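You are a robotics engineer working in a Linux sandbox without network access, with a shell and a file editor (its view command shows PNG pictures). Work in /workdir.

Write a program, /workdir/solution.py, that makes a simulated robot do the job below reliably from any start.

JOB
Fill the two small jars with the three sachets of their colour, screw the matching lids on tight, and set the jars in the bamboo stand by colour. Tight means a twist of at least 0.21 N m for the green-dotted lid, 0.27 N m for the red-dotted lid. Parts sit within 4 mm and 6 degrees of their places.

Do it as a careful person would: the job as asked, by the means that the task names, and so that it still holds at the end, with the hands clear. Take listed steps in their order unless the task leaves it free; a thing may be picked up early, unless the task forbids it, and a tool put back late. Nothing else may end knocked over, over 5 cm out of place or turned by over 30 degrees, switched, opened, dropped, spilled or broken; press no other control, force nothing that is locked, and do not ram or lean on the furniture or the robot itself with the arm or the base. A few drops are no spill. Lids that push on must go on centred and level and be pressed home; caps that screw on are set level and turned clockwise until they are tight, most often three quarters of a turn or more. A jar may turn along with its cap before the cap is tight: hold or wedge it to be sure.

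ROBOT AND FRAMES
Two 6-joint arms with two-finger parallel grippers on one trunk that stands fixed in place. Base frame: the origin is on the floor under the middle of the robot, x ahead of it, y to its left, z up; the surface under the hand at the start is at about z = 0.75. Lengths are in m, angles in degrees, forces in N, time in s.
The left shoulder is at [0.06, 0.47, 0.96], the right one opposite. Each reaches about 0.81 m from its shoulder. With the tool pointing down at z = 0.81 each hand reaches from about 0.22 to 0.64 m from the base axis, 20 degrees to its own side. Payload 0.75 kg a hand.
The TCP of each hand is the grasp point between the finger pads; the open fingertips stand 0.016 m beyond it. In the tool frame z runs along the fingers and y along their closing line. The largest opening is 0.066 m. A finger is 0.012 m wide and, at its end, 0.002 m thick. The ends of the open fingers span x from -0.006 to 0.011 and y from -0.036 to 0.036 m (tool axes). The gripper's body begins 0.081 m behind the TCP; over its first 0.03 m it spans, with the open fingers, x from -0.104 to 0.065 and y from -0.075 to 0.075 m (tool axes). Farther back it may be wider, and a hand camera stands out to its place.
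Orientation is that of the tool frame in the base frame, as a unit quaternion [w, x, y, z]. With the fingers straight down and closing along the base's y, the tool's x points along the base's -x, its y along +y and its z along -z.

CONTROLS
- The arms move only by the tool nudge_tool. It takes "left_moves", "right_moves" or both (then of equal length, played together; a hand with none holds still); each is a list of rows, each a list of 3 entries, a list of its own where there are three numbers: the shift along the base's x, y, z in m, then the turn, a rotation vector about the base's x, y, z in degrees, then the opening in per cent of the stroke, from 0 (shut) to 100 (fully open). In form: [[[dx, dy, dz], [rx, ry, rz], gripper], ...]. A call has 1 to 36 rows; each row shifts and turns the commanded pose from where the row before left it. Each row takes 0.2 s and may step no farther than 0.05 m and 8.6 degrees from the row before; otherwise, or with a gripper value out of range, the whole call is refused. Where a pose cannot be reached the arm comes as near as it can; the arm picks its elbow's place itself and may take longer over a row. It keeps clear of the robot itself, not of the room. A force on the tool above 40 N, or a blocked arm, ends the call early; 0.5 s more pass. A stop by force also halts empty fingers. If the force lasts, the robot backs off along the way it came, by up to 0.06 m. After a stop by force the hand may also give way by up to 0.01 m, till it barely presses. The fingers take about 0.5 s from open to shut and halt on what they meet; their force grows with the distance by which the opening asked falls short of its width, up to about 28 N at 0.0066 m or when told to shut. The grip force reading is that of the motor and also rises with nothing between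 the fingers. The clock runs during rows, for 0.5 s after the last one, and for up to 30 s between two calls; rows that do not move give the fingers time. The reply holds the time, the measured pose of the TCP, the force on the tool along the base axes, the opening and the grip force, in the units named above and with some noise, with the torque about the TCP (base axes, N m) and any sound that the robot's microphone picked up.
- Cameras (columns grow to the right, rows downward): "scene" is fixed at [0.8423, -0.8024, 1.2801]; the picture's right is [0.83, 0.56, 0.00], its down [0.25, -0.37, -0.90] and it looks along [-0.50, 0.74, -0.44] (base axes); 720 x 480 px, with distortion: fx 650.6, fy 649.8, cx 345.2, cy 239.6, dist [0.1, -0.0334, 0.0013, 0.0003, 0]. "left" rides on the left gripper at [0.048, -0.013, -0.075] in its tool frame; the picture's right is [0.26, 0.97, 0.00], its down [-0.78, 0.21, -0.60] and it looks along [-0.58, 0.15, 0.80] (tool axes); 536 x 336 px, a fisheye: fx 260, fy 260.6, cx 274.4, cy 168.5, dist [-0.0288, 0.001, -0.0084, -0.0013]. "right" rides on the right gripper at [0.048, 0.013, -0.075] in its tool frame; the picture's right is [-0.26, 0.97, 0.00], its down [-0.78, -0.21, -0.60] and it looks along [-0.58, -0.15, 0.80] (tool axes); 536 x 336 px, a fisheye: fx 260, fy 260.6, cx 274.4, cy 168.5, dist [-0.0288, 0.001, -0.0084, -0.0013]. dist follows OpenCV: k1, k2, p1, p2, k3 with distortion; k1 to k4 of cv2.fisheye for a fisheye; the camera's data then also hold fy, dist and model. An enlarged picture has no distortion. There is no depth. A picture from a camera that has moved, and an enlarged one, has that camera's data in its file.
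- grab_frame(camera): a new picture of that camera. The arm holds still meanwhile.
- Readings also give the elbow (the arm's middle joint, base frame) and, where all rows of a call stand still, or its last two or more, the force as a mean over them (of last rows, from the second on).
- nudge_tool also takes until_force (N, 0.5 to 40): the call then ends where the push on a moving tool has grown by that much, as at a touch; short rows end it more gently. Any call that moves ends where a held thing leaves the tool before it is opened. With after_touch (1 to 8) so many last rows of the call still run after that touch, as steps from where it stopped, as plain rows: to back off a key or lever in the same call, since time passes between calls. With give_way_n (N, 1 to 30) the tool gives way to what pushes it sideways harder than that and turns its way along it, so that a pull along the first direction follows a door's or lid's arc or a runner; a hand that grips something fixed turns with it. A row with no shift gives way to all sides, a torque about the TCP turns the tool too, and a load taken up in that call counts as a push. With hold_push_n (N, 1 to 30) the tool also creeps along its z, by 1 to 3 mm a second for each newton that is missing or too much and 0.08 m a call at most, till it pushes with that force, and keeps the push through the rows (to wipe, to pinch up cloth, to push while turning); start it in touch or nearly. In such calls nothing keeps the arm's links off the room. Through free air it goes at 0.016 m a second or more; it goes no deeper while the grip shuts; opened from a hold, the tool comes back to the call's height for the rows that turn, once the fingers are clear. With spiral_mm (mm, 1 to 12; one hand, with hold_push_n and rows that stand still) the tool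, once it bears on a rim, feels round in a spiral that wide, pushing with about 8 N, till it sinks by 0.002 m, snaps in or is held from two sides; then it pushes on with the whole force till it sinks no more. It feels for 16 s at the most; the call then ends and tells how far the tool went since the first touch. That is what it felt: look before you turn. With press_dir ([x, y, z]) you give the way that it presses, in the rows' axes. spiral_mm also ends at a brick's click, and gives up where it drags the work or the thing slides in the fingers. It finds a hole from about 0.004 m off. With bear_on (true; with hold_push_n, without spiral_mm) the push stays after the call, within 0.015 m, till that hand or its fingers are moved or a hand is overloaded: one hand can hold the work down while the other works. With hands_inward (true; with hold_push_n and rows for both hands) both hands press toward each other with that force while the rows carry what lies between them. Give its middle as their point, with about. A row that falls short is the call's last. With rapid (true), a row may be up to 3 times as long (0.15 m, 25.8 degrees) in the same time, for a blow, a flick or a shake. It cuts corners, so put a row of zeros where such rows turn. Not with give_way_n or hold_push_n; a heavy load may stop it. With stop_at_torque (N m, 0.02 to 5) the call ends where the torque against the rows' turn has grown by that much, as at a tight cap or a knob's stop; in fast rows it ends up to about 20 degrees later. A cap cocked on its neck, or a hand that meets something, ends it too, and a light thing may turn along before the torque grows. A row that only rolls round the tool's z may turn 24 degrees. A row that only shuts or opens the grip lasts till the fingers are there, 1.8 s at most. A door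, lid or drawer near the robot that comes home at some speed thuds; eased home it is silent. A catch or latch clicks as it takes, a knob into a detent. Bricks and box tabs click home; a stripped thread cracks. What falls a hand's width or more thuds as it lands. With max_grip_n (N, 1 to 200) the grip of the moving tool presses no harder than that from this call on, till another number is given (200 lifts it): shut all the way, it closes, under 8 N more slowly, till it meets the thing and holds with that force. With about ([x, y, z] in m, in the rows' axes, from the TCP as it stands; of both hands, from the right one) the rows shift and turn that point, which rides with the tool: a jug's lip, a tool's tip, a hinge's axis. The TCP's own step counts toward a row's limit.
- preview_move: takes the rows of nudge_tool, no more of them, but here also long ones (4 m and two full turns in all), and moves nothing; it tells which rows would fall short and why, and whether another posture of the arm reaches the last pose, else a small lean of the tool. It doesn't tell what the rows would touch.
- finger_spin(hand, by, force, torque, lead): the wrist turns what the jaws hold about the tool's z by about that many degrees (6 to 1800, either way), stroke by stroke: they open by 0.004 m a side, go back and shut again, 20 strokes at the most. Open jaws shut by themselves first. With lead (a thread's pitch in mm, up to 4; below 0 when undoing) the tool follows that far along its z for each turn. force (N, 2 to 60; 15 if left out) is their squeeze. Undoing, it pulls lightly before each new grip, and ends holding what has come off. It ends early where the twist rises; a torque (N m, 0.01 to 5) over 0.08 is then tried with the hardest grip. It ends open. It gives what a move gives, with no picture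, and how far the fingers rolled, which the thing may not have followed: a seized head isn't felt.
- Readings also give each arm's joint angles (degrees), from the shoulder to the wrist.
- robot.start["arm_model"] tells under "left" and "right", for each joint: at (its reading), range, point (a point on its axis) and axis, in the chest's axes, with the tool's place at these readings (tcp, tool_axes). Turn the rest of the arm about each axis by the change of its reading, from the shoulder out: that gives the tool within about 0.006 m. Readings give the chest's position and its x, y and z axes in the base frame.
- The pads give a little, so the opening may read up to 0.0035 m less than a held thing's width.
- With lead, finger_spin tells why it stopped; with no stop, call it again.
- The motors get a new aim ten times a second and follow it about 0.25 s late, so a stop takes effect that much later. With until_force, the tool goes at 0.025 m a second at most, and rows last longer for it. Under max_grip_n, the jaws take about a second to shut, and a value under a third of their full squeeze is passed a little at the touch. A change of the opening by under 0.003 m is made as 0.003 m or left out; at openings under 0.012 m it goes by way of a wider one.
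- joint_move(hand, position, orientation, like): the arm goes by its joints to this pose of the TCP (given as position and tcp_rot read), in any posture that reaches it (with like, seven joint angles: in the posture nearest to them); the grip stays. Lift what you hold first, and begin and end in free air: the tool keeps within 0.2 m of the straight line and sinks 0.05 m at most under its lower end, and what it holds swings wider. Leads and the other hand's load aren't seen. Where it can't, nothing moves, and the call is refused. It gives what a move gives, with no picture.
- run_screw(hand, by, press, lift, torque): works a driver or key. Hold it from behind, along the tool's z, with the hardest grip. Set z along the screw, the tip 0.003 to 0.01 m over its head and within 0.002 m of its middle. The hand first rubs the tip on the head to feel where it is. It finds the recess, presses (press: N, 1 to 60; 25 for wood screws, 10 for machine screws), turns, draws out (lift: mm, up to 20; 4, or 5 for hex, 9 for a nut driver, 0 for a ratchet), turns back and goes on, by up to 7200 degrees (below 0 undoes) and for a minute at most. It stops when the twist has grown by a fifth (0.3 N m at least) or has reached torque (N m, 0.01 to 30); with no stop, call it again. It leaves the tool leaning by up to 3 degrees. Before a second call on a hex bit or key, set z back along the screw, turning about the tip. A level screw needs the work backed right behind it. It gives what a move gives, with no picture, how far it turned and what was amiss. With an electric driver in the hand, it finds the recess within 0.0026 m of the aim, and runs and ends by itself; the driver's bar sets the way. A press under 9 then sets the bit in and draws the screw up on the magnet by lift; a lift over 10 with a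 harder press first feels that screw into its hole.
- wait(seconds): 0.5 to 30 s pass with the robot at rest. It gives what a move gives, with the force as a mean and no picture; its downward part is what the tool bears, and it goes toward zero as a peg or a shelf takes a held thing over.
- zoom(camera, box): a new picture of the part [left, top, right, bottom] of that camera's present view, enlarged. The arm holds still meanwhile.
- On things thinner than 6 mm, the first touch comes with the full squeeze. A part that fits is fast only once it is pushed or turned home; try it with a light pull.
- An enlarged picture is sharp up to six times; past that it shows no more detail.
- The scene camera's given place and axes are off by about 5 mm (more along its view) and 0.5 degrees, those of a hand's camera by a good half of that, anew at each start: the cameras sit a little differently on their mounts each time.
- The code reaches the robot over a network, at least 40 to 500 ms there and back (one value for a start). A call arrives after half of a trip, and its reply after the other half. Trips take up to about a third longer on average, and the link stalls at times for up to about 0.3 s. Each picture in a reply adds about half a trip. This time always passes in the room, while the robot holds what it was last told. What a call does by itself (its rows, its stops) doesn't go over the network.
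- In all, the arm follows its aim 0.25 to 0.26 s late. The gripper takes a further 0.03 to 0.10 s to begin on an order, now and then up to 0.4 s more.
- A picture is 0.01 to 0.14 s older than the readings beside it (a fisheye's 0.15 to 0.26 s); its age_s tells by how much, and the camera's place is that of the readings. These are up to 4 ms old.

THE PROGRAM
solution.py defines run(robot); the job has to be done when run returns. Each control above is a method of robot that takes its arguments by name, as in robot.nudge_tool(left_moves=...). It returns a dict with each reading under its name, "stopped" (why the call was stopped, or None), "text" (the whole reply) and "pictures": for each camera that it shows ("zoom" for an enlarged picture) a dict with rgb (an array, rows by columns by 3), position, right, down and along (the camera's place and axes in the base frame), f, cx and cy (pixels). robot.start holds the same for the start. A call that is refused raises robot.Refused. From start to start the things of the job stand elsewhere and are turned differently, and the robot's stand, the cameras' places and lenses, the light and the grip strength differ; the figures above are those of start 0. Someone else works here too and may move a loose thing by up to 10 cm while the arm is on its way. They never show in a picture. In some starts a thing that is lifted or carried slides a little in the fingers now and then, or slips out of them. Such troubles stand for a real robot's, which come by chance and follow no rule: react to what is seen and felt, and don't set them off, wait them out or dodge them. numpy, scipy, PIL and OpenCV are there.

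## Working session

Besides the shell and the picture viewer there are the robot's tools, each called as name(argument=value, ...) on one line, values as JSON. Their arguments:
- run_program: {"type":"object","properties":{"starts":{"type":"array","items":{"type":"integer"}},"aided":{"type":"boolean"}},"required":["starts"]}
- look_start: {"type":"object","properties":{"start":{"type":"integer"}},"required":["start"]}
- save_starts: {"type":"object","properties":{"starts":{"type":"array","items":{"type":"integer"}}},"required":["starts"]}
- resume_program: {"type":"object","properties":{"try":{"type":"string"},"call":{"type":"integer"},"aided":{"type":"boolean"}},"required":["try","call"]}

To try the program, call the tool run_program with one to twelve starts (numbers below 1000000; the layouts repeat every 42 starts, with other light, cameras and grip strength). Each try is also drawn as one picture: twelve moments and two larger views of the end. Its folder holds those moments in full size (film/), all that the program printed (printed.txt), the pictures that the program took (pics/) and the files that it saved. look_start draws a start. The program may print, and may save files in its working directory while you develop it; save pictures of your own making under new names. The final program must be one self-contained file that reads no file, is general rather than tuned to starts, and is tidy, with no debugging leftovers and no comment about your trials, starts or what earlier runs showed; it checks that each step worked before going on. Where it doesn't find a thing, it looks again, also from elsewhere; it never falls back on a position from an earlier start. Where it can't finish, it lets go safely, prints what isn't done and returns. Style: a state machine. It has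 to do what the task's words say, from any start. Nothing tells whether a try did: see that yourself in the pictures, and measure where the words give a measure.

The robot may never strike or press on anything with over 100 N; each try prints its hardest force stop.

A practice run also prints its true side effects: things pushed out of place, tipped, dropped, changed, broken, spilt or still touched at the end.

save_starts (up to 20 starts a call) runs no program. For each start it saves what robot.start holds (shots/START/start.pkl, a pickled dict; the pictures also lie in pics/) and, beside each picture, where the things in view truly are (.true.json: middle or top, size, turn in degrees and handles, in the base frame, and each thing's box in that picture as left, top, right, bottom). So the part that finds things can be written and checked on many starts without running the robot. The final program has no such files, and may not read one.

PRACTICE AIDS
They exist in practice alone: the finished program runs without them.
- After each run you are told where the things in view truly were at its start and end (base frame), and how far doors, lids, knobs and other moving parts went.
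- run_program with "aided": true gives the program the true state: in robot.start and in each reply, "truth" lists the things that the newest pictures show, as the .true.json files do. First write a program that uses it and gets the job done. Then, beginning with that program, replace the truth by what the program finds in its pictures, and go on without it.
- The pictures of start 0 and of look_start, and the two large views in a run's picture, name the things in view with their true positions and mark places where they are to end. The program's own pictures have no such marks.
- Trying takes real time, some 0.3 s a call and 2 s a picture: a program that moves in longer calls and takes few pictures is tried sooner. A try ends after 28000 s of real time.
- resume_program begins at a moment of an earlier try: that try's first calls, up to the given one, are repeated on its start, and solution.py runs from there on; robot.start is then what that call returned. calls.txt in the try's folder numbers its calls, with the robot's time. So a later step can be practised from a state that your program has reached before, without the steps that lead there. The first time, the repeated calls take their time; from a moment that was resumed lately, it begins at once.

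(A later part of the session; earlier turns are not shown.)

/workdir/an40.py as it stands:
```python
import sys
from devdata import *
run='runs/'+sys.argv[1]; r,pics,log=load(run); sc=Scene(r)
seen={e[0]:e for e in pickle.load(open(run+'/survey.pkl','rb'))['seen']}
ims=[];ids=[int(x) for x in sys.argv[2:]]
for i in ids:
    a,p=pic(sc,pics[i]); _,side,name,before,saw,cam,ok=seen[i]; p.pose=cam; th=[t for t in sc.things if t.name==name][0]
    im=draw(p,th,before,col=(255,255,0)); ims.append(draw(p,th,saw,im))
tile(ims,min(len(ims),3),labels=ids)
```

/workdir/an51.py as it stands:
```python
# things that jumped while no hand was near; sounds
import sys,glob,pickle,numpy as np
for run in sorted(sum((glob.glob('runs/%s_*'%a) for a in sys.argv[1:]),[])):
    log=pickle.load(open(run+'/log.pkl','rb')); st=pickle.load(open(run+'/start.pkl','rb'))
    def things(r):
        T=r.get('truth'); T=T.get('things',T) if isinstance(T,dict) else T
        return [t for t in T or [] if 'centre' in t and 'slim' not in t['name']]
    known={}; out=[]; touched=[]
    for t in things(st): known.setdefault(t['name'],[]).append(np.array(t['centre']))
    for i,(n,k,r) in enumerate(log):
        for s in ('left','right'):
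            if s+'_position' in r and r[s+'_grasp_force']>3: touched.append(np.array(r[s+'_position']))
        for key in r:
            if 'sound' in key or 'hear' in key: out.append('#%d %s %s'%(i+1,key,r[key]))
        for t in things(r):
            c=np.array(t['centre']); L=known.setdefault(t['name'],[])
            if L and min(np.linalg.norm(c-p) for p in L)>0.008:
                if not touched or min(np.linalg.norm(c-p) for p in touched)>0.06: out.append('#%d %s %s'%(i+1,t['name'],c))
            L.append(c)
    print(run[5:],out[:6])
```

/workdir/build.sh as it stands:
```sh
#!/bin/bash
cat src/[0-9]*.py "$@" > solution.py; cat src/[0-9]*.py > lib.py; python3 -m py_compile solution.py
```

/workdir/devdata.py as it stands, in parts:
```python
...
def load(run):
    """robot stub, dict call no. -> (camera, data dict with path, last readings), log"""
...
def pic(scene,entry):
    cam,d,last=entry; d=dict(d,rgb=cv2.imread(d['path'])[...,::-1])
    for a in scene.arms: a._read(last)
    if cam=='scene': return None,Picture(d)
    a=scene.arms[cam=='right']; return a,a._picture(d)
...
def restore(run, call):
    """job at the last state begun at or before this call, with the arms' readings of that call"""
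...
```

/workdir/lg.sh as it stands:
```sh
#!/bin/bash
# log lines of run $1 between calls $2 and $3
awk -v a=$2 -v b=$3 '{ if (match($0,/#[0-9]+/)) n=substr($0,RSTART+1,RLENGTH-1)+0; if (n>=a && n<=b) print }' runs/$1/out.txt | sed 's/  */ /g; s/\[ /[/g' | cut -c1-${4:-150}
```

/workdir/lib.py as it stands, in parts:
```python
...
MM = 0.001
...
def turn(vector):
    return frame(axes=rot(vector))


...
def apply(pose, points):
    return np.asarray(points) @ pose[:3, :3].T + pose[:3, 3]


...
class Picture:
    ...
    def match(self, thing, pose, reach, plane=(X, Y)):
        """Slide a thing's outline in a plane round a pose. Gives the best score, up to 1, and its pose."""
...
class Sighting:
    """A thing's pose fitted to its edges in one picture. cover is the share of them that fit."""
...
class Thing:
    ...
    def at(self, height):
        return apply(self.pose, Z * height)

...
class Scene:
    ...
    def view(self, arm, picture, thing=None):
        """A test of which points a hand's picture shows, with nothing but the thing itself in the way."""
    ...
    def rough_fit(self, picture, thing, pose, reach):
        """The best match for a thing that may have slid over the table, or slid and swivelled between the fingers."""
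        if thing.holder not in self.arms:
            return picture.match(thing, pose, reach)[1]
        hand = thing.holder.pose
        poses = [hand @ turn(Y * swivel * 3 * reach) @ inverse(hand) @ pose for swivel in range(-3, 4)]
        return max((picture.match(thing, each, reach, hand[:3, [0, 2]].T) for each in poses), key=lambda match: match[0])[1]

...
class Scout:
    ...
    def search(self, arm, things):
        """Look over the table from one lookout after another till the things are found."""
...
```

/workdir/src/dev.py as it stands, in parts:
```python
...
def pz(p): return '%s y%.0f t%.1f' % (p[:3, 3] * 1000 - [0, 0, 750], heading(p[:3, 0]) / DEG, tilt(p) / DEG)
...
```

View /workdir/tmp/m.png

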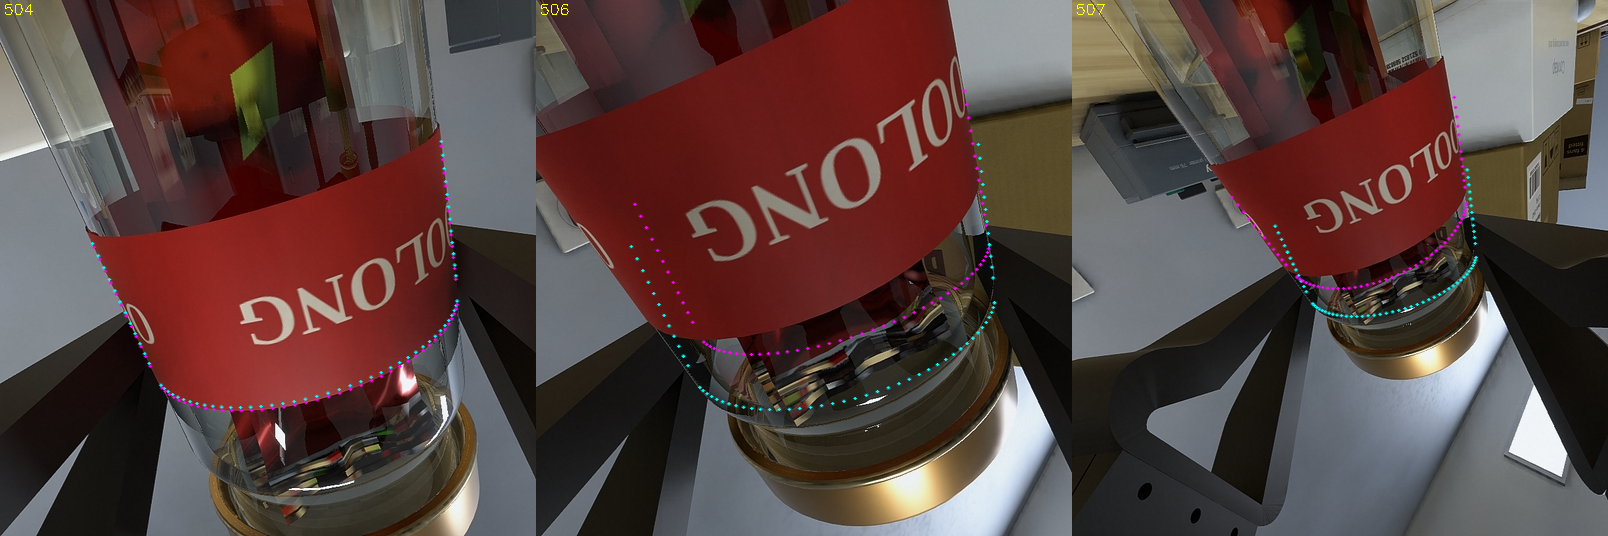

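```bash
cd /workdir && ./lg.sh 025_start30 0 235 150 | grep -v "settle\|TRUE\|jar\|lid" | head -90
```

```text
#0 survey t 0 open 66.0 66.0
 #5 tips right True 1.00 [1.6 -2. 6.2]
 #6 sight r stand OK cov 0.98 odd 1.0 saw [-0.9 0.6 0.5] now [491.4 -146.3 -0. ] y-171 t0.0 ERR [-1.6 3.7 -0. ] tilt 0/0.0
 #13 sight r stand OK cov 1.00 odd 1.8 saw [0.7 0.8 2.3] now [490.1 -145.4 0.1] y-170 t0.0 ERR [-2.9 4.6 0.1] tilt 0/0.0
 #20 sight r stand OK cov 0.98 odd 2.4 saw [-0.6 -3.1 -0.2] now [492. -146.1 0.1] y-170 t0.0 ERR [-1. 3.9 0.1] tilt 0/0.0
 #27 sight r stand OK cov 1.00 odd 1.9 saw [1. -0.3 1.8] now [491.5 -146. 0.1] y-170 t0.0 ERR [-1.5 4. 0.1] tilt 0/0.0
 #33 sight r stand OK cov 0.99 odd 3.3 saw [-2.7 -2.6 2.3] now [490.4 -147.1 0.2] y-170 t0.0 ERR [-2.6 2.9 0.2] tilt 0/0.0
 #48 tips left True 1.00 [-0.4 -2.5 2.5]
 #49 sight l rack OK cov 0.65 odd 5.7 saw [-3.3 0.9 -1.7] now [352.7 27. -0. ] y-61 t0.0 ERR [-39.3 -40. -0. ] tilt 0/0.0
 #52 sight l stand NO cov 0.00 odd -1.0 saw [-30. -18.5 0. ] now [489.7 -147.8 0.1] y-170 t0.0 ERR [-3.3 2.2 0.1] tilt 0/0.0
 #53 sight l stand NO cov 0.39 odd -1.0 saw [-71.1 13.3 2.3] now [489.7 -147.8 0.1] y-170 t0.0 ERR [-3.3 2.2 0.1] tilt 0/0.0
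 #54 sight l rack NO cov 0.35 odd -1.0 saw [-19.2 -29.5 7.3] now [352.7 27. -0. ] y-61 t0.0 ERR [-39.3 -40. -0. ] tilt 0/0.0
 #57 sight l rack NO cov 0.45 odd -1.0 saw [-25.1 1.2 -0.2] now [352.7 27. -0. ] y-61 t0.0 ERR [-39.3 -40. -0. ] tilt 0/0.0
 #60 sight l stand NO cov 0.41 odd -1.0 saw [-31.2 -25.9 -5.2] now [489.7 -147.8 0.1] y-170 t0.0 ERR [-3.3 2.2 0.1] tilt 0/0.0
 #61 sight l stand NO cov 0.47 odd -1.0 saw [-48.5 1.8 -4.1] now [489.7 -147.8 0.1] y-170 t0.0 ERR [-3.3 2.2 0.1] tilt 0/0.0
 #62 sight l rack NO cov 0.12 odd -1.0 saw [-1. -9.4 0.6] now [352.7 27. -0. ] y-61 t0.0 ERR [-39.3 -40. -0. ] tilt 0/0.0
 #65 sight l stand NO cov 0.00 odd -1.0 saw [-1.5 27. 0. ] now [489.7 -147.8 0.1] y-170 t0.0 ERR [-3.3 2.2 0.1] tilt 0/0.0
 #66 sight l stand NO cov 0.00 odd -1.0 saw [-12. 56. 0.] now [489.7 -147.8 0.1] y-170 t0.0 ERR [-3.3 2.2 0.1] tilt 0/0.0
 #67 sight l rack OK cov 0.62 odd 1.1 saw [14.7 28.6 -0.1] now [368.2 53.9 -0. ] y-63 t0.0 ERR [-23.8 -13.1 -0. ] tilt 0/0.0
 #70 sight l stand NO cov 0.00 odd -1.0 saw [9.5 -0.5 0. ] now [489.7 -147.8 0.1] y-170 t0.0 ERR [-3.3 2.2 0.1] tilt 0/0.0
 #71 sight l stand NO cov 0.00 odd -1.0 saw [-12. -21. 0.] now [489.7 -147.8 0.1] y-170 t0.0 ERR [-3.3 2.2 0.1] tilt 0/0.0
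 #72 sight l rack NO cov 0.34 odd -1.0 saw [-28.3 -1.9 -0.4] now [368.2 53.9 -0. ] y-63 t0.0 ERR [-23.8 -13.1 -0. ] tilt 0/0.0
survey: the sachets' colours aren't plain
#73 recover t 70 open 66.0 66.0
#73 survey t 70 open 66.0 66.0
 #78 sight r stand OK cov 0.98 odd 2.0 saw [0.3 -0.4 -0.9] now [489.6 -147.6 0.1] y-170 t0.0 ERR [-3.4 2.4 0.1] tilt 0/0.0
 #85 sight r stand OK cov 1.00 odd 1.6 saw [0.4 0.5 0.9] now [489.3 -147.2 0.1] y-170 t0.0 ERR [-3.7 2.8 0.1] tilt 0/0.0
 #92 sight r stand OK cov 1.00 odd 2.8 saw [1. -0.8 1.1] now [489.6 -147.6 0.2] y-170 t0.0 ERR [-3.4 2.4 0.2] tilt 0/0.0
 #99 sight r stand OK cov 1.00 odd 0.7 saw [0.1 0.2 -0.1] now [489.6 -147.5 0.2] y-170 t0.0 ERR [-3.4 2.5 0.2] tilt 0/0.0
 #105 sight r stand OK cov 1.00 odd 2.7 saw [-2.7 -2.3 1.4] now [489.5 -147.7 0.2] y-170 t0.1 ERR [-3.5 2.3 0.2] tilt 0/0.1
 #120 sight l rack NO cov 0.00 odd -1.0 saw [4.6 4.4 0. ] now [368.2 53.9 -0. ] y-63 t0.0 ERR [-23.8 -13.1 -0. ] tilt 0/0.0
 #123 sight l rack NO cov 0.00 odd -1.0 saw [4.2 -6.6 0. ] now [368.2 53.9 0. ] y-63 t0.0 ERR [-23.8 -13.1 0. ] tilt 0/0.0
 #124 sight l rack NO cov 0.89 odd 13.1 saw [-2.3 4.5 0.1] now [320.6 53.6 0. ] y-68 t0.0 ERR [-71.4 -13.4 0. ] tilt 0/0.0
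 #125 sight l rack NO cov 0.12 odd -1.0 saw [-2.9 4.2 1. ] now [340.6 63.6 0. ] y-45 t0.0 ERR [-51.4 -3.4 0. ] tilt 0/0.0
 #130 sight l rack NO cov 0.29 odd -1.0 saw [4.8 -16.1 12.1] now [368.2 53.9 0. ] y-63 t0.0 ERR [-377.8 -376.1 -370. ] tilt 0/0.0
 #131 sight l rack OK cov 0.72 odd 5.5 saw [-0.4 3.9 -2.6] now [420.2 -60.2 0. ] y-68 t0.0 ERR [-325.8 -490.2 -370. ] tilt 0/0.0
 #134 sight l stand NO cov 0.00 odd -1.0 saw [-26. 23.5 0. ] now [489.6 -147.9 0.2] y-170 t0.1 ERR [-3.4 2.1 0.2] tilt 0/0.1
 #135 sight l stand NO cov 1.00 odd 18.3 saw [-58.9 -31.4 -25.1] now [489.6 -147.9 0.2] y-170 t0.1 ERR [-3.4 2.1 0.2] tilt 0/0.1
 #136 sight l rack NO cov 0.00 odd -1.0 saw [-3.5 -0. 0. ] now [420.2 -60.2 0. ] y-68 t0.0 ERR [28.2 -127.2 0. ] tilt 0/0.0
 #139 sight l stand NO cov 0.00 odd -1.0 saw [-14. 3.5 0. ] now [489.6 -147.9 0.2] y-170 t0.1 ERR [-3.4 2.1 0.2] tilt 0/0.1
 #140 sight l stand NO cov 0.96 odd 18.5 saw [-41.6 -46.3 12.4] now [489.6 -147.9 0.2] y-170 t0.1 ERR [-3.4 2.1 0.2] tilt 0/0.1
 #141 sight l rack NO cov 0.00 odd -1.0 saw [24. -27. 0.] now [420.2 -60.2 0. ] y-68 t0.0 ERR [28.2 -127.2 0. ] tilt 0/0.0
 #144 sight l rack NO cov 0.20 odd -1.0 saw [-10.5 -9.9 0.1] now [420.2 -60.2 0. ] y-68 t0.0 ERR [28.2 -127.2 0. ] tilt 0/0.0
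 #147 sight l stand NO cov 0.00 odd -1.0 saw [-30. -30. 0.] now [489.6 -147.9 0.2] y-170 t0.1 ERR [-3.4 2.1 0.2] tilt 0/0.1
 #148 sight l stand NO cov 0.27 odd -1.0 saw [-66.3 33.9 6.3] now [489.6 -147.9 0.2] y-170 t0.1 ERR [-3.4 2.1 0.2] tilt 0/0.1
 #149 sight l rack NO cov 0.00 odd -1.0 saw [-29. 3.5 0. ] now [420.2 -60.2 0. ] y-68 t0.0 ERR [28.2 -127.2 0. ] tilt 0/0.0
 #152 sight l rack NO cov 0.00 odd -1.0 saw [-21.5 9. 0. ] now [420.2 -60.2 0. ] y-68 t0.0 ERR [28.2 -127.2 0. ] tilt 0/0.0
 #152 FORGET left 2
 #155 tips left True 0.90 [-0.3 -2.5 2.6]
 #156 sight l stand NO cov 0.00 odd -1.0 saw [-30. 22.5 0. ] now [489.6 -147.9 0.2] y-170 t0.1 ERR [-3.4 2.1 0.2] tilt 0/0.1
 #157 sight l stand OK cov 0.99 odd 5.8 saw [-59.3 -31.1 -25.9] now [489.9 -148.3 0.2] y-170 t0.1 ERR [-3.1 1.7 0.2] tilt 0/0.1
 #160 sight l stand OK cov 1.00 odd 1.6 saw [-1.6 -2.3 -0.2] now [491. -149.7 0.2] y-170 t0.1 ERR [-2. 0.3 0.2] tilt 0/0.1
 #161 sight l rack NO cov 0.15 odd -1.0 saw [10.9 -8.9 -0.1] now [413. -55.3 -0. ] y-69 t0.0 ERR [21. -122.3 -0. ] tilt 0/0.0
 #164 sight l rack NO cov 0.00 odd -1.0 saw [8.8 8.6 -0.5] now [413. -55.3 -0. ] y-69 t0.0 ERR [21. -122.3 -0. ] tilt 0/0.0
 #167 sight l rack NO cov 0.23 odd -1.0 saw [8.5 20. -2. ] now [413. -55.3 -0. ] y-69 t0.0 ERR [21. -122.3 -0. ] tilt 0/0.0
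 #170 sight l rack NO cov 0.24 odd -1.0 saw [6.8 23.2 -1.2] now [413. -55.3 -0. ] y-69 t0.0 ERR [21. -122.3 -0. ] tilt 0/0.0
survey: the sachets' colours aren't plain
#171 recover t 178 open 66.0 66.0
#171 survey t 178 open 66.0 66.0
 #176 sight r stand OK cov 0.97 odd 1.7 saw [-0.1 -0.4 -0.4] now [491. -149.7 0.2] y-170 t0.1 ERR [-2. 0.3 0.2] tilt 0/0.1
 #183 sight r stand OK cov 1.00 odd 1.3 saw [0.2 0.2 0.9] now [491. -149.8 0.2] y-170 t0.1 ERR [-2. 0.3 0.2] tilt 0/0.1
 #190 sight r stand OK cov 1.00 odd 1.1 saw [-0.5 0.3 0.6] now [490.9 -149.8 0.2] y-170 t0.1 ERR [-2.1 0.3 0.2] tilt 0/0.1
 #197 sight r stand OK cov 1.00 odd 0.6 saw [0.3 0.1 0.1] now [490.9 -149.7 0.2] y-170 t0.1 ERR [-2.1 0.3 0.2] tilt 0/0.1
 #203 sight r stand OK cov 0.97 odd 3.1 saw [-2.5 -2.2 1.5] now [490.8 -149.9 0.2] y-170 t0.1 ERR [-2.2 0.1 0.2] tilt 0/0.1
 #218 sight l rack NO cov 0.00 odd -1.0 saw [0. 6. 0.] now [413. -55.4 -0. ] y-69 t0.0 ERR [21. -122.4 -0. ] tilt 0/0.0
 #219 sight l rack OK cov 1.00 odd 2.0 saw [1.8 -1. -3.5] now [391. 65.6 -0. ] y-75 t0.0 ERR [-1. -1.4 -0. ] tilt 0/0.0
 #222 sight l stand OK cov 1.00 odd 1.8 saw [0.2 -0.7 1.2] now [491.2 -150.5 0.2] y-171 t0.1 ERR [-1.8 -0.4 0.2] tilt 0/0.1
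 #223 sight l rack OK cov 0.94 odd 2.2 saw [-0.7 0.3 0.3] now [390.5 66.4 -0.1] y-74 t0.0 ERR [-1.5 -0.6 -0.1] tilt 0/0.0
 #226 sight l stand OK cov 1.00 odd 1.1 saw [0.8 -1.1 -0.7] now [491. -150.1 0.2] y-170 t0.1 ERR [-2. -0.1 0.2] tilt 0/0.1
 #227 sight l rack OK cov 1.00 odd 2.7 saw [0.1 0.4 -0.2] now [390.7 66.8 -0. ] y-74 t0.0 ERR [-1.3 -0.2 -0. ] tilt 0/0.0
 #230 sight l stand OK cov 1.00 odd 1.0 saw [-0.4 0.3 0.3] now [491.3 -150.4 0.2] y-171 t0.1 ERR [-1.7 -0.4 0.2] tilt 0/0.1
 #231 sight l rack OK cov 0.98 odd 1.0 saw [-0. -0.9 -0.9] now [390.9 66.4 -0.1] y-74 t0.0 ERR [-1.1 -0.5 -0.1] tilt 0/0.0
 #234 sight l stand OK cov 1.00 odd 1.9 saw [-3. 2.4 2.3] now [491.1 -150.2 0.2] y-171 t0.1 ERR [-1.9 -0.2 0.2] tilt 0/0.1
 #235 sight l rack OK cov 0.93 odd 2.5 saw [0.2 -1.8 -1.3] now [390.6 66.6 -0.1] y-74 t0.0 ERR [-1.4 -0.4 -0.1] tilt 0/0.0
```

```bash
cd /workdir && for d in runs/025_*; do echo -n "$d: "; awk '/^#[0-9]+ (set_lid|stand_jar)/{if(s)printf "%s%d ",s,n; s=substr($2,1,2); n=0} / dip /{n++} END{printf "%s%d\n",s,n}' $d/out.txt; done; python3 an51.py 025 | head -30
```

```text
runs/025_start28: se1 se1 st1 st1
runs/025_start29: se1 se1 st1 st1
runs/025_start30: se1 se1 st1 st1
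runs/025_start31: se1 se1 st1 st1
runs/025_start32: se1 se1 st1 st1
runs/025_start33: se2 se1 st1 st1
runs/025_start34: se1 se2 st1 st1
runs/025_start35: se1 se1 st1 st1
runs/025_start36: se1 se1 st1 st1
runs/025_start37: se1 se1 st0
runs/025_start38: se1 se1 st1 st1
runs/025_start39: se1 se1 st3 st1
025_start28 []
025_start29 []
025_start30 []
025_start31 []
025_start32 []
025_start33 []
025_start34 []
025_start35 []
025_start36 []
025_start37 ['#511 small jar [ 0.513 -0.022  0.792]', '#511 red-dotted lid [0.49  0.035 0.781]']
025_start38 []
025_start39 []
```

```bash
cd /workdir && python3 an40.py 025_start30 49 124 131 219; cp tmp/m.png tmp/m1.png; python3 pk.py 1 025_start30:47,122,129,217; cat pk.py devdata.py
```

```text
import sys
from devdata import *
ims=[];lab=[]
for a in sys.argv[2:]:
    run,ids=a.split(':'); r,pics,log=load('runs/'+run)
    for i in map(int,ids.split(',')): ims.append(cv2.imread(pics[i][1]['path'])); lab.append(run[4:]+' %d'%i)
n=len(ims); tile(ims,min(n,4),scale=float(sys.argv[1]),labels=lab)
from lib import *
import pickle,glob,json
np.set_printoptions(suppress=True,linewidth=220,precision=1)
class Rb: pass
def load(run):
    """robot stub, dict call no. -> (camera, data dict with path, last readings), log"""
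    r=Rb(); r.start=pickle.load(open(run+'/start.pkl','rb')); log=pickle.load(open(run+'/log.pkl','rb'))
    files=sorted(glob.glob(run+'/pics/*.png'),key=lambda f:int(f.split('/')[-1].split('_')[0]))[3:]; pics={}; fi=0; last=r.start
    for i,(n,k,rep) in enumerate(log):
        if 'left_position' in rep: last=rep
        for c,p in (rep.get('pictures') or {}).items():
            pics[i+1]=(k.get('camera'),dict(p,path=files[fi],kind=n),last); fi+=1
    return r,pics,log
def pic(scene,entry):
    cam,d,last=entry; d=dict(d,rgb=cv2.imread(d['path'])[...,::-1])
    for a in scene.arms: a._read(last)
    if cam=='scene': return None,Picture(d)
    a=scene.arms[cam=='right']; return a,a._picture(d)
def image(p): return np.ascontiguousarray(p.rgb[...,::-1].astype(np.uint8))
def draw(p,thing,pose,im=None,col=(255,0,255),view=None):
    im=image(p) if im is None else im
    for k,pts,o in thing.outline(apply(inverse(pose),p.eye)):
        if len(pts):
            pts=apply(pose,pts)
            if view: pts=pts[view(pts)]
            for u in p.pixels(pts): cv2.circle(im,(int(u[0]*16),int(u[1]*16)),16,col,-1,cv2.LINE_AA,4)
    return im
def tile(ims,cols,path='tmp/m.png',scale=1.0,labels=None):
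    ims=[cv2.resize(i,None,fx=scale,fy=scale,interpolation=cv2.INTER_AREA) for i in ims]; h=max(i.shape[0] for i in ims); w=max(i.shape[1] for i in ims)
    out=np.zeros((h*-(-len(ims)//cols),w*cols,3),np.uint8)
    for n,i in enumerate(ims):
        if labels: cv2.putText(i,str(labels[n]),(3,14),0,0.5,(0,255,255),1)
        out[n//cols*h:n//cols*h+i.shape[0],n%cols*w:n%cols*w+i.shape[1]]=i
    cv2.imwrite(path,out)
def pz(p): return '%s y%.1f t%.1f' % (p[:3, 3] * 1000 - [0, 0, 750], heading(p[:3, 0]) / DEG, tilt(p) / DEG)
def restore(run, call):
    """job at the last state begun at or before this call, with the arms' readings of that call"""
    r,pics,log=load('runs/'+run); job=Job(r); sc=job.scene; S=pickle.load(open('runs/'+run+'/survey.pkl','rb'))
    n,name,snap=[s for s in S['states'] if s[0]<=call][-1]; snap=pickle.loads(snap); M=sc.arms+sc.things
    sc.state[:]=snap['state']; sc.doubt=snap['doubt']
    for t,(a,h,c) in zip(sc.things,snap['things']): t.anchor,t.holder,t.colour=a,(M[h] if h is not None else None),c; t.is_missed=False
    for a,(j,c,g,l,d) in zip(sc.arms,snap['arms']): a.joints,a.command,a.grip,a.lag,a.lag_doubt=j,c,g,l,d
    last=[rep for _,_,rep in log[:call] if 'left_position' in rep][-1]
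    for a in sc.arms: a._read(last)
    job.jar=snap['jar'] and sc.jars[snap['jar']]; job.sachet=None if snap['sachet'] is None else sc.sachets[snap['sachet']]; job.tight={sc.jars[c] for c in snap['tight']}
    if S['table']: job.plan.table=TableMap.__new__(TableMap); job.plan.table.__dict__.update(S['table'])
    return job,pics,log
```

View /workdir/tmp/m1.png

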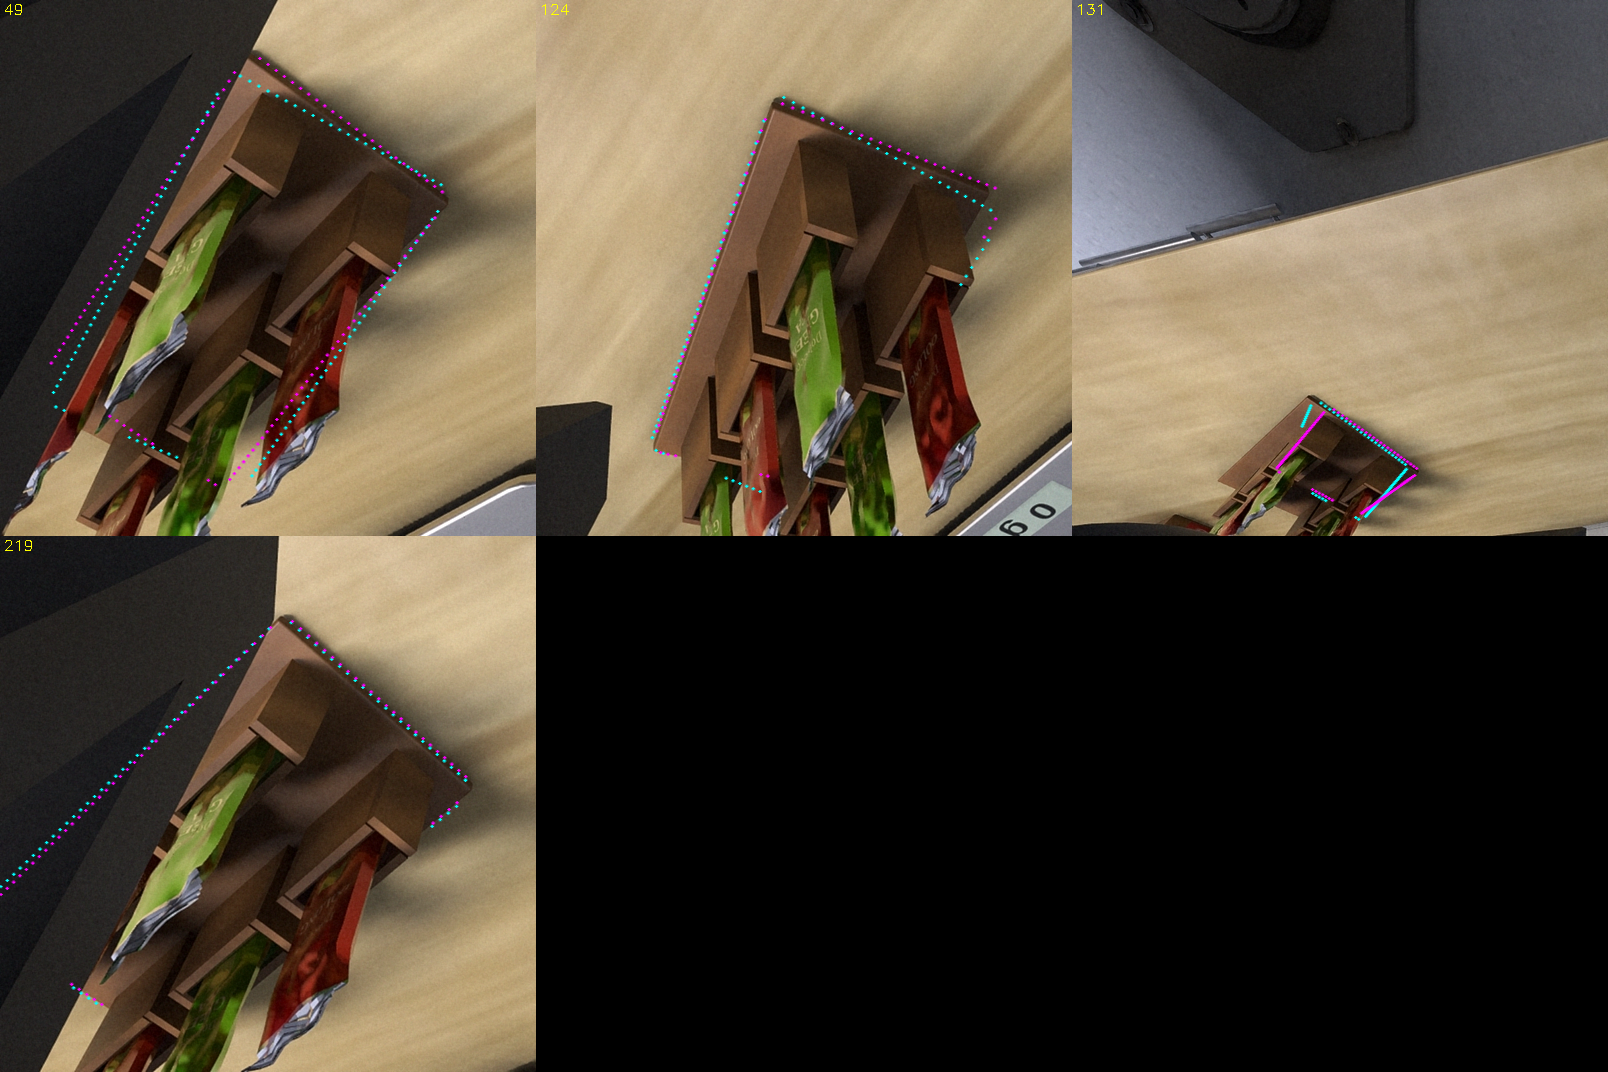

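View /workdir/tmp/m.png

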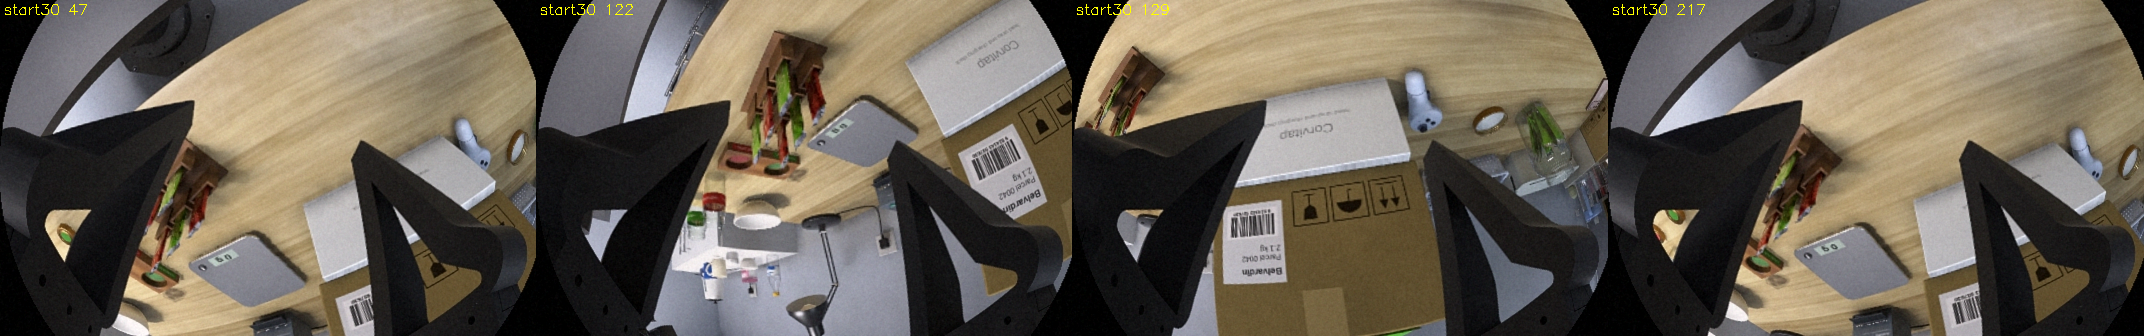

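```bash
cd /workdir && cat > an70.py <<'E'
import re,glob,sys,numpy as np
rows={}
for d in sorted(glob.glob('runs/02[0-5]_*')):
    seen=set()
    try: L=open(d+'/out.txt').read().split('\n')
    except: continue
    for l in L:
        m=re.search(r'#(\d+) sight (.) (.*?) (OK|NO) cov ([\d.]+) odd ([-\d.]+).*ERR \[(.*?)\]',l)
        if m and m[4]=='OK' and m[3] not in seen and 'sachet' not in m[3]:
            seen.add(m[3]); e=np.array(m[7].split(),float)
            rows.setdefault(m[3].split()[-1],[]).append((float(m[5]),float(m[6]),round(np.hypot(*e[:2])),d[5:],int(m[1])))
for k,v in rows.items():
    print(k,len(v)); print('  low cover',sorted(v)[:8]); print('  high odd',sorted(v,key=lambda r:-r[1])[:6]); print('  high err',sorted(v,key=lambda r:-r[2])[:4])
E
python3 an70.py
```

```text
stand 40
  low cover [(0.9, 1.3, 8, '021_start14', 5), (0.9, 2.5, 12, '023_start15', 6), (0.9, 2.6, 13, '021_start15', 5), (0.91, 1.3, 9, '020_start14', 5), (0.93, 1.4, 9, '023_start14', 6), (0.94, 1.6, 9, '025_start29', 6), (0.97, 0.7, 6, '023_start25', 6), (0.97, 1.6, 21, '025_start37', 6)]
  high odd [(0.9, 2.6, 13, '021_start15', 5), (0.9, 2.5, 12, '023_start15', 6), (1.0, 2.5, 20, '025_start32', 6), (0.99, 2.5, 17, '025_start34', 6), (1.0, 2.3, 12, '020_start7', 5), (1.0, 2.3, 12, '021_start7', 5)]
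  high err [(0.99, 2.2, 27, '023_start27', 6), (1.0, 1.1, 26, '025_start38', 6), (0.99, 2.0, 24, '023_start24', 6), (0.97, 1.6, 21, '025_start37', 6)]
lid 80
  low cover [(1.0, 0.3, 1, '021_start0', 6), (1.0, 0.3, 6, '025_start38', 8), (1.0, 0.3, 9, '025_start39', 7), (1.0, 0.3, 9, '025_start39', 8), (1.0, 0.3, 10, '023_start15', 7), (1.0, 0.3, 14, '025_start32', 8), (1.0, 0.3, 16, '023_start27', 7), (1.0, 0.4, 0, '023_start0', 7)]
  high odd [(1.0, 2.1, 4, '021_start11', 6), (1.0, 2.1, 3, '023_start18', 7), (1.0, 1.8, 8, '020_start13', 12), (1.0, 1.8, 7, '021_start13', 12), (1.0, 1.8, 8, '023_start24', 7), (1.0, 1.8, 0, '023_start26', 8)]
  high err [(1.0, 0.3, 16, '023_start27', 7), (1.0, 1.1, 14, '023_start27', 8), (1.0, 0.3, 14, '025_start32', 8), (1.0, 0.7, 14, '025_start34', 7)]
jar 80
  low cover [(0.77, 2.1, 12, '020_start9', 8), (0.81, 0.3, 3, '025_start35', 10), (0.81, 1.2, 11, '020_start4', 8), (0.81, 1.6, 1, '023_start25', 9), (0.83, 0.5, 5, '025_start30', 10), (0.83, 0.6, 9, '025_start37', 10), (0.83, 1.5, 8, '021_start14', 9), (0.83, 1.5, 8, '021_start7', 9)]
  high odd [(0.83, 3.0, 2, '023_start23', 9), (0.87, 2.9, 3, '021_start16', 8), (0.85, 2.8, 14, '020_start11', 9), (0.94, 2.8, 6, '023_start26', 9), (0.88, 2.7, 4, '023_start18', 10), (0.85, 2.6, 15, '021_start11', 9)]
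  high err [(0.88, 2.2, 21, '023_start27', 9), (0.92, 1.8, 19, '023_start24', 9), (0.91, 0.7, 19, '025_start38', 9), (0.86, 0.7, 19, '025_start38', 10)]
rack 40
  low cover [(0.63, 0.7, 5, '021_start0', 50), (0.63, 0.7, 6, '020_start0', 49), (0.65, 5.7, 56, '025_start30', 49), (0.75, 1.4, 21, '023_start18', 48), (0.78, 0.7, 10, '023_start25', 50), (0.79, 3.8, 30, '021_start19', 50), (0.81, 2.3, 39, '021_start18', 46), (0.82, 1.7, 28, '025_start29', 51)]
  high odd [(0.65, 5.7, 56, '025_start30', 49), (0.79, 3.8, 30, '021_start19', 50), (0.88, 2.4, 15, '025_start35', 50), (0.81, 2.3, 39, '021_start18', 46), (0.97, 1.9, 12, '023_start23', 51), (0.98, 1.8, 2, '023_start24', 48)]
  high err [(0.65, 5.7, 56, '025_start30', 49), (0.81, 2.3, 39, '021_start18', 46), (0.79, 3.8, 30, '021_start19', 50), (0.82, 1.7, 28, '025_start29', 51)]
```

```bash
cd /workdir && cat an51.py; cat > an71.py <<'E'
import pickle,glob,numpy as np
for d in sorted(glob.glob('runs/02[0-5]_*')):
    try: s=pickle.load(open(d+'/start.pkl','rb')); log=pickle.load(open(d+'/log.pkl','rb'))
    except Exception: continue
    def things(r):
        T=r.get('truth'); T=T.get('things',T) if isinstance(T,dict) else T
        return [(t['name'],np.array(t['centre'])) for t in T or [] if 'centre' in t]
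    T0=things(s); out=[]
    for i,(n,k,r) in enumerate(log[:80]):
        for name,c in things(r):
            same=[c0 for n0,c0 in T0 if n0==name]
            if same and not(name=='small jar' and len(same)<2) and 'sachet' not in name.replace('sachet rack','') and min(np.linalg.norm(c-c0) for c0 in same)>0.004 and name not in [o[1] for o in out]: out.append((i,name))
    print(d[5:],len(T0),out)
E
python3 an71.py | awk 'length($0)>20' | head -50
```

```text
# things that jumped while no hand was near; sounds
import sys,glob,pickle,numpy as np
for run in sorted(sum((glob.glob('runs/%s_*'%a) for a in sys.argv[1:]),[])):
    log=pickle.load(open(run+'/log.pkl','rb')); st=pickle.load(open(run+'/start.pkl','rb'))
    def things(r):
        T=r.get('truth'); T=T.get('things',T) if isinstance(T,dict) else T
        return [t for t in T or [] if 'centre' in t and 'slim' not in t['name']]
    known={}; out=[]; touched=[]
    for t in things(st): known.setdefault(t['name'],[]).append(np.array(t['centre']))
    for i,(n,k,r) in enumerate(log):
        for s in ('left','right'):
            if s+'_position' in r and r[s+'_grasp_force']>3: touched.append(np.array(r[s+'_position']))
        for key in r:
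            if 'sound' in key or 'hear' in key: out.append('#%d %s %s'%(i+1,key,r[key]))
        for t in things(r):
            c=np.array(t['centre']); L=known.setdefault(t['name'],[])
            if L and min(np.linalg.norm(c-p) for p in L)>0.008:
                if not touched or min(np.linalg.norm(c-p) for p in touched)>0.06: out.append('#%d %s %s'%(i+1,t['name'],c))
            L.append(c)
    print(run[5:],out[:6])
020_start0 14 [(77, 'small jar')]
020_start13 16 [(77, 'small jar')]
020_start14 15 [(76, 'small jar')]
020_start4 15 [(76, 'small jar')]
020_start5 14 [(75, 'small jar')]
020_start9 15 [(77, 'small jar')]
021_start0 14 [(78, 'small jar')]
021_start11 14 [(79, 'small jar')]
021_start14 15 [(70, 'small jar')]
021_start16 14 [(77, 'small jar')]
021_start18 15 [(74, 'small jar')]
021_start5 14 [(75, 'small jar')]
023_start0 14 [(78, 'small jar')]
023_start14 15 [(73, 'small jar')]
023_start18 15 [(75, 'small jar')]
023_start22 15 [(77, 'small jar')]
023_start24 14 [(74, 'small jar')]
023_start25 15 [(77, 'small jar')]
025_start32 15 [(78, 'small jar')]
025_start36 14 [(77, 'small jar')]
025_start39 15 [(78, 'small jar')]
```

```bash
cd /workdir && grep -H -E "^[a-z_]+: .*(slipped|slid|come along|hasn't got)" runs/*/out.txt | sed 's/runs.//; s/.out.txt//' | awk -F: '{k=$1; c[k]++; if(c[k]<=2)print}' | head -50
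```

```text
019_start4:take_jar: the red jar hasn't come along
020_start4:take_jar: the red jar has slid in the fingers
021_start15:put_jar: the red jar has slipped out
025_start37:stand_jar: the red jar has slipped out
```

```bash
cd /workdir
cat > an72.py <<'E'
import sys,time
from devdata import *
job,pics,log=restore('025_start37',505); sc=job.scene; jar=sc.jars['red']; right=sc.arms[1]
for i in (506,507,509,510):
    a,p=pic(sc,pics[i]); hand=right.pose; print(i, pz(jar.pose))
    for reach in (0.035,):
      for sw in range(-4,5):
        pose=hand@turn(Y*sw*3*reach)@jar.held
        s,q=p.match(jar,pose,reach,hand[:3,[0,2]].T)
        q2=sc.rough_fit(p,jar,q,5*MM); t=time.time()
        S=Sighting(p,jar,q2,sc.view(a,p,jar))
        print('  ',sw,'%.2f'%s,(q[:3,3]-jar.pose[:3,3])*1000,'cover %.2f'%S.cover,pz(S.pose),(apply(S.pose,Z*.067)-jar.at(.067))*1000, '%.2f'%(time.time()-t))
E
./build.sh src/dev.py; python3 an72.py
```

```text
506 [ 495.9 -108.9   44.1] y53.8 t0.4
   -4 0.61 [13.  17.7 -2. ] cover 0.08 [505.8 -93.4  41.9] y53.8 t24.0 [-5.9 -6.8 -8. ] 0.03
   -3 0.66 [ 7.8 10.6 -6.1] cover 0.09 [ 499.7 -106.3   35.2] y53.8 t13.4 [ -6.   -9.6 -10.7] 0.01
   -2 0.68 [ 6.4  8.7 -9.9] cover 0.16 [ 493.5 -108.9   29.4] y53.9 t4.4 [ -4.1  -5.  -14.9] 0.01
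   -1 0.69 [  0.8   1.  -12.1] cover 0.20 [ 490.4 -113.    28.7] y53.9 t3.6 [ -1.8  -4.4 -15.6] 0.01
   0 0.70 [ -2.9  -4.  -13.6] cover 0.20 [ 483.2 -124.3   22.7] y53.7 t3.7 [-12.5 -11.  -21.5] 0.01
   1 0.74 [ -8.9 -12.1 -17.2] cover 0.46 [ 477.1 -136.8   17.3] y53.9 t8.8 [-22.1 -17.9 -27.6] 0.01
   2 0.72 [-14.7 -20.  -16.2] cover 0.30 [ 478.5 -136.1   18.5] y54.2 t9.1 [-19.1 -16.6 -26.4] 0.01
   3 0.76 [-18.3 -24.9 -14.7] cover 0.21 [ 468.8 -139.8   21.8] y53.8 t16.3 [-16.8 -15.4 -24.9] 0.01
   4 0.71 [-26.3 -35.8 -18.3] cover 0.30 [ 469.6 -138.3   29.8] y53.6 t23.5 [ -7.5 -10.8 -19.8] 0.01
507 [ 495.8 -108.9   44.1] y53.8 t0.5
   -4 0.51 [11.  14.9 -1.6] cover 0.10 [ 503.4 -103.9   38.4] y53.7 t18.3 [ -7.5 -10.1  -9.1] 0.02
   -3 0.56 [ 7.8 10.6 -6.1] cover 0.22 [ 500.4 -101.1   34. ] y54.0 t8.7 [  0.5  -1.6 -10.9] 0.01
   -2 0.60 [  6.2   8.4 -13.4] cover 0.25 [ 498.1 -105.7   31.7] y53.9 t4.9 [  0.2  -2.2 -12.6] 0.02
   -1 0.66 [  0.5   0.8 -15.6] cover 0.32 [ 497.9 -111.5   29.7] y53.8 t1.5 [  0.1  -3.4 -14.4] 0.01
   0 0.69 [ -2.9  -4.  -13.6] cover 0.27 [ 488.5 -115.5   28.1] y53.8 t5.2 [ -2.   -4.9 -16.3] 0.01
   1 0.72 [ -8.9 -12.1 -17.1] cover 0.44 [ 491.1 -129.7   30.1] y53.7 t11.4 [ -2.   -7.8 -15.4] 0.01
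   2 0.73 [-14.9 -20.3 -19.7] cover 0.36 [ 486.1 -134.6   30. ] y53.7 t16.3 [ -2.8  -8.4 -16.8] 0.02
   3 0.73 [-18.5 -25.2 -18.1] cover 0.31 [ 483.9 -136.    30.2] y53.8 t17.9 [ -3.2  -8.7 -17.1] 0.01
   4 0.69 [-26.3 -35.8 -18.3] cover 0.36 [ 466.5 -139.5   32.8] y53.8 t27.8 [ -6.1 -10.2 -19. ] 0.01
509 [ 495.9 -108.9   44.1] y53.8 t0.5
   -4 0.61 [13.1 17.7 -2. ] cover 0.08 [507.2 -93.4  42.6] y53.8 t24.6 [-5.8 -7.  -7.7] 0.01
   -3 0.66 [ 7.8 10.6 -6.1] cover 0.12 [ 495.5 -106.5   30.6] y53.9 t6.7 [ -3.9  -4.9 -14. ] 0.01
   -2 0.68 [ 6.4  8.7 -9.9] cover 0.15 [ 494.  -107.5   30. ] y53.9 t5.5 [ -4.2  -4.8 -14.4] 0.01
   -1 0.69 [  0.8   1.  -12.1] cover 0.25 [ 491.7 -113.9   28.4] y53.9 t2.7 [ -1.7  -4.6 -15.8] 0.01
   0 0.71 [ -2.9  -4.  -13.6] cover 0.18 [ 480.6 -125.1   21.4] y53.7 t3.0 [-16.5 -12.7 -22.8] 0.01
   1 0.74 [ -9.  -12.1 -17.1] cover 0.46 [ 477.2 -136.5   17.6] y53.9 t8.8 [-21.8 -17.7 -27.3] 0.01
   2 0.72 [-14.7 -20.  -16.2] cover 0.16 [ 470.1 -139.    22.9] y53.8 t16.9 [-14.8 -14.5 -24.1] 0.01
   3 0.75 [-18.3 -24.9 -14.6] cover 0.23 [ 469.5 -139.2   22.6] y53.8 t16.4 [-15.9 -14.9 -24.3] 0.01
   4 0.71 [-26.4 -35.8 -18.3] cover 0.33 [ 470.4 -138.    29.8] y53.6 t23.1 [ -7.3 -10.7 -19.7] 0.01
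510 [ 495.9 -108.9   44.2] y53.8 t0.5
   -4 0.51 [11.  14.9 -1.7] cover 0.09 [ 505.5 -101.6   41.1] y53.8 t21.5 [ -7.6 -10.8  -7.8] 0.01
   -3 0.56 [ 7.8 10.6 -6.1] cover 0.26 [ 500.2 -101.3   33.9] y54.0 t8.4 [  0.4  -1.7 -11.1] 0.01
   -2 0.60 [  6.2   8.4 -13.4] cover 0.27 [ 498.7 -105.4   31.9] y53.9 t5.1 [  0.3  -2.2 -12.6] 0.01
   -1 0.66 [  0.5   0.7 -15.6] cover 0.31 [ 497.9 -110.9   29.9] y53.8 t1.6 [  0.1  -3.3 -14.3] 0.01
   0 0.69 [ -2.9  -4.  -13.6] cover 0.34 [ 490.2 -118.6   27.3] y53.8 t5.1 [ -1.9  -5.7 -17.2] 0.01
   1 0.72 [ -9.  -12.1 -17.1] cover 0.73 [ 491.7 -130.    25.3] y53.8 t10.9 [ -2.2  -8.7 -20.1] 0.01
   2 0.73 [-14.9 -20.3 -19.7] cover 0.39 [ 485.4 -134.4   30.2] y53.8 t16.4 [ -2.9  -8.5 -16.7] 0.01
   3 0.73 [-18.6 -25.2 -18.1] cover 0.30 [ 483.6 -136.1   30.5] y53.8 t18.1 [ -3.2  -8.7 -17.1] 0.01
   4 0.69 [-26.4 -35.8 -18.3] cover 0.36 [ 467.5 -139.1   32.4] y53.8 t27.0 [ -6.1 -10.2 -19.1] 0.01
```

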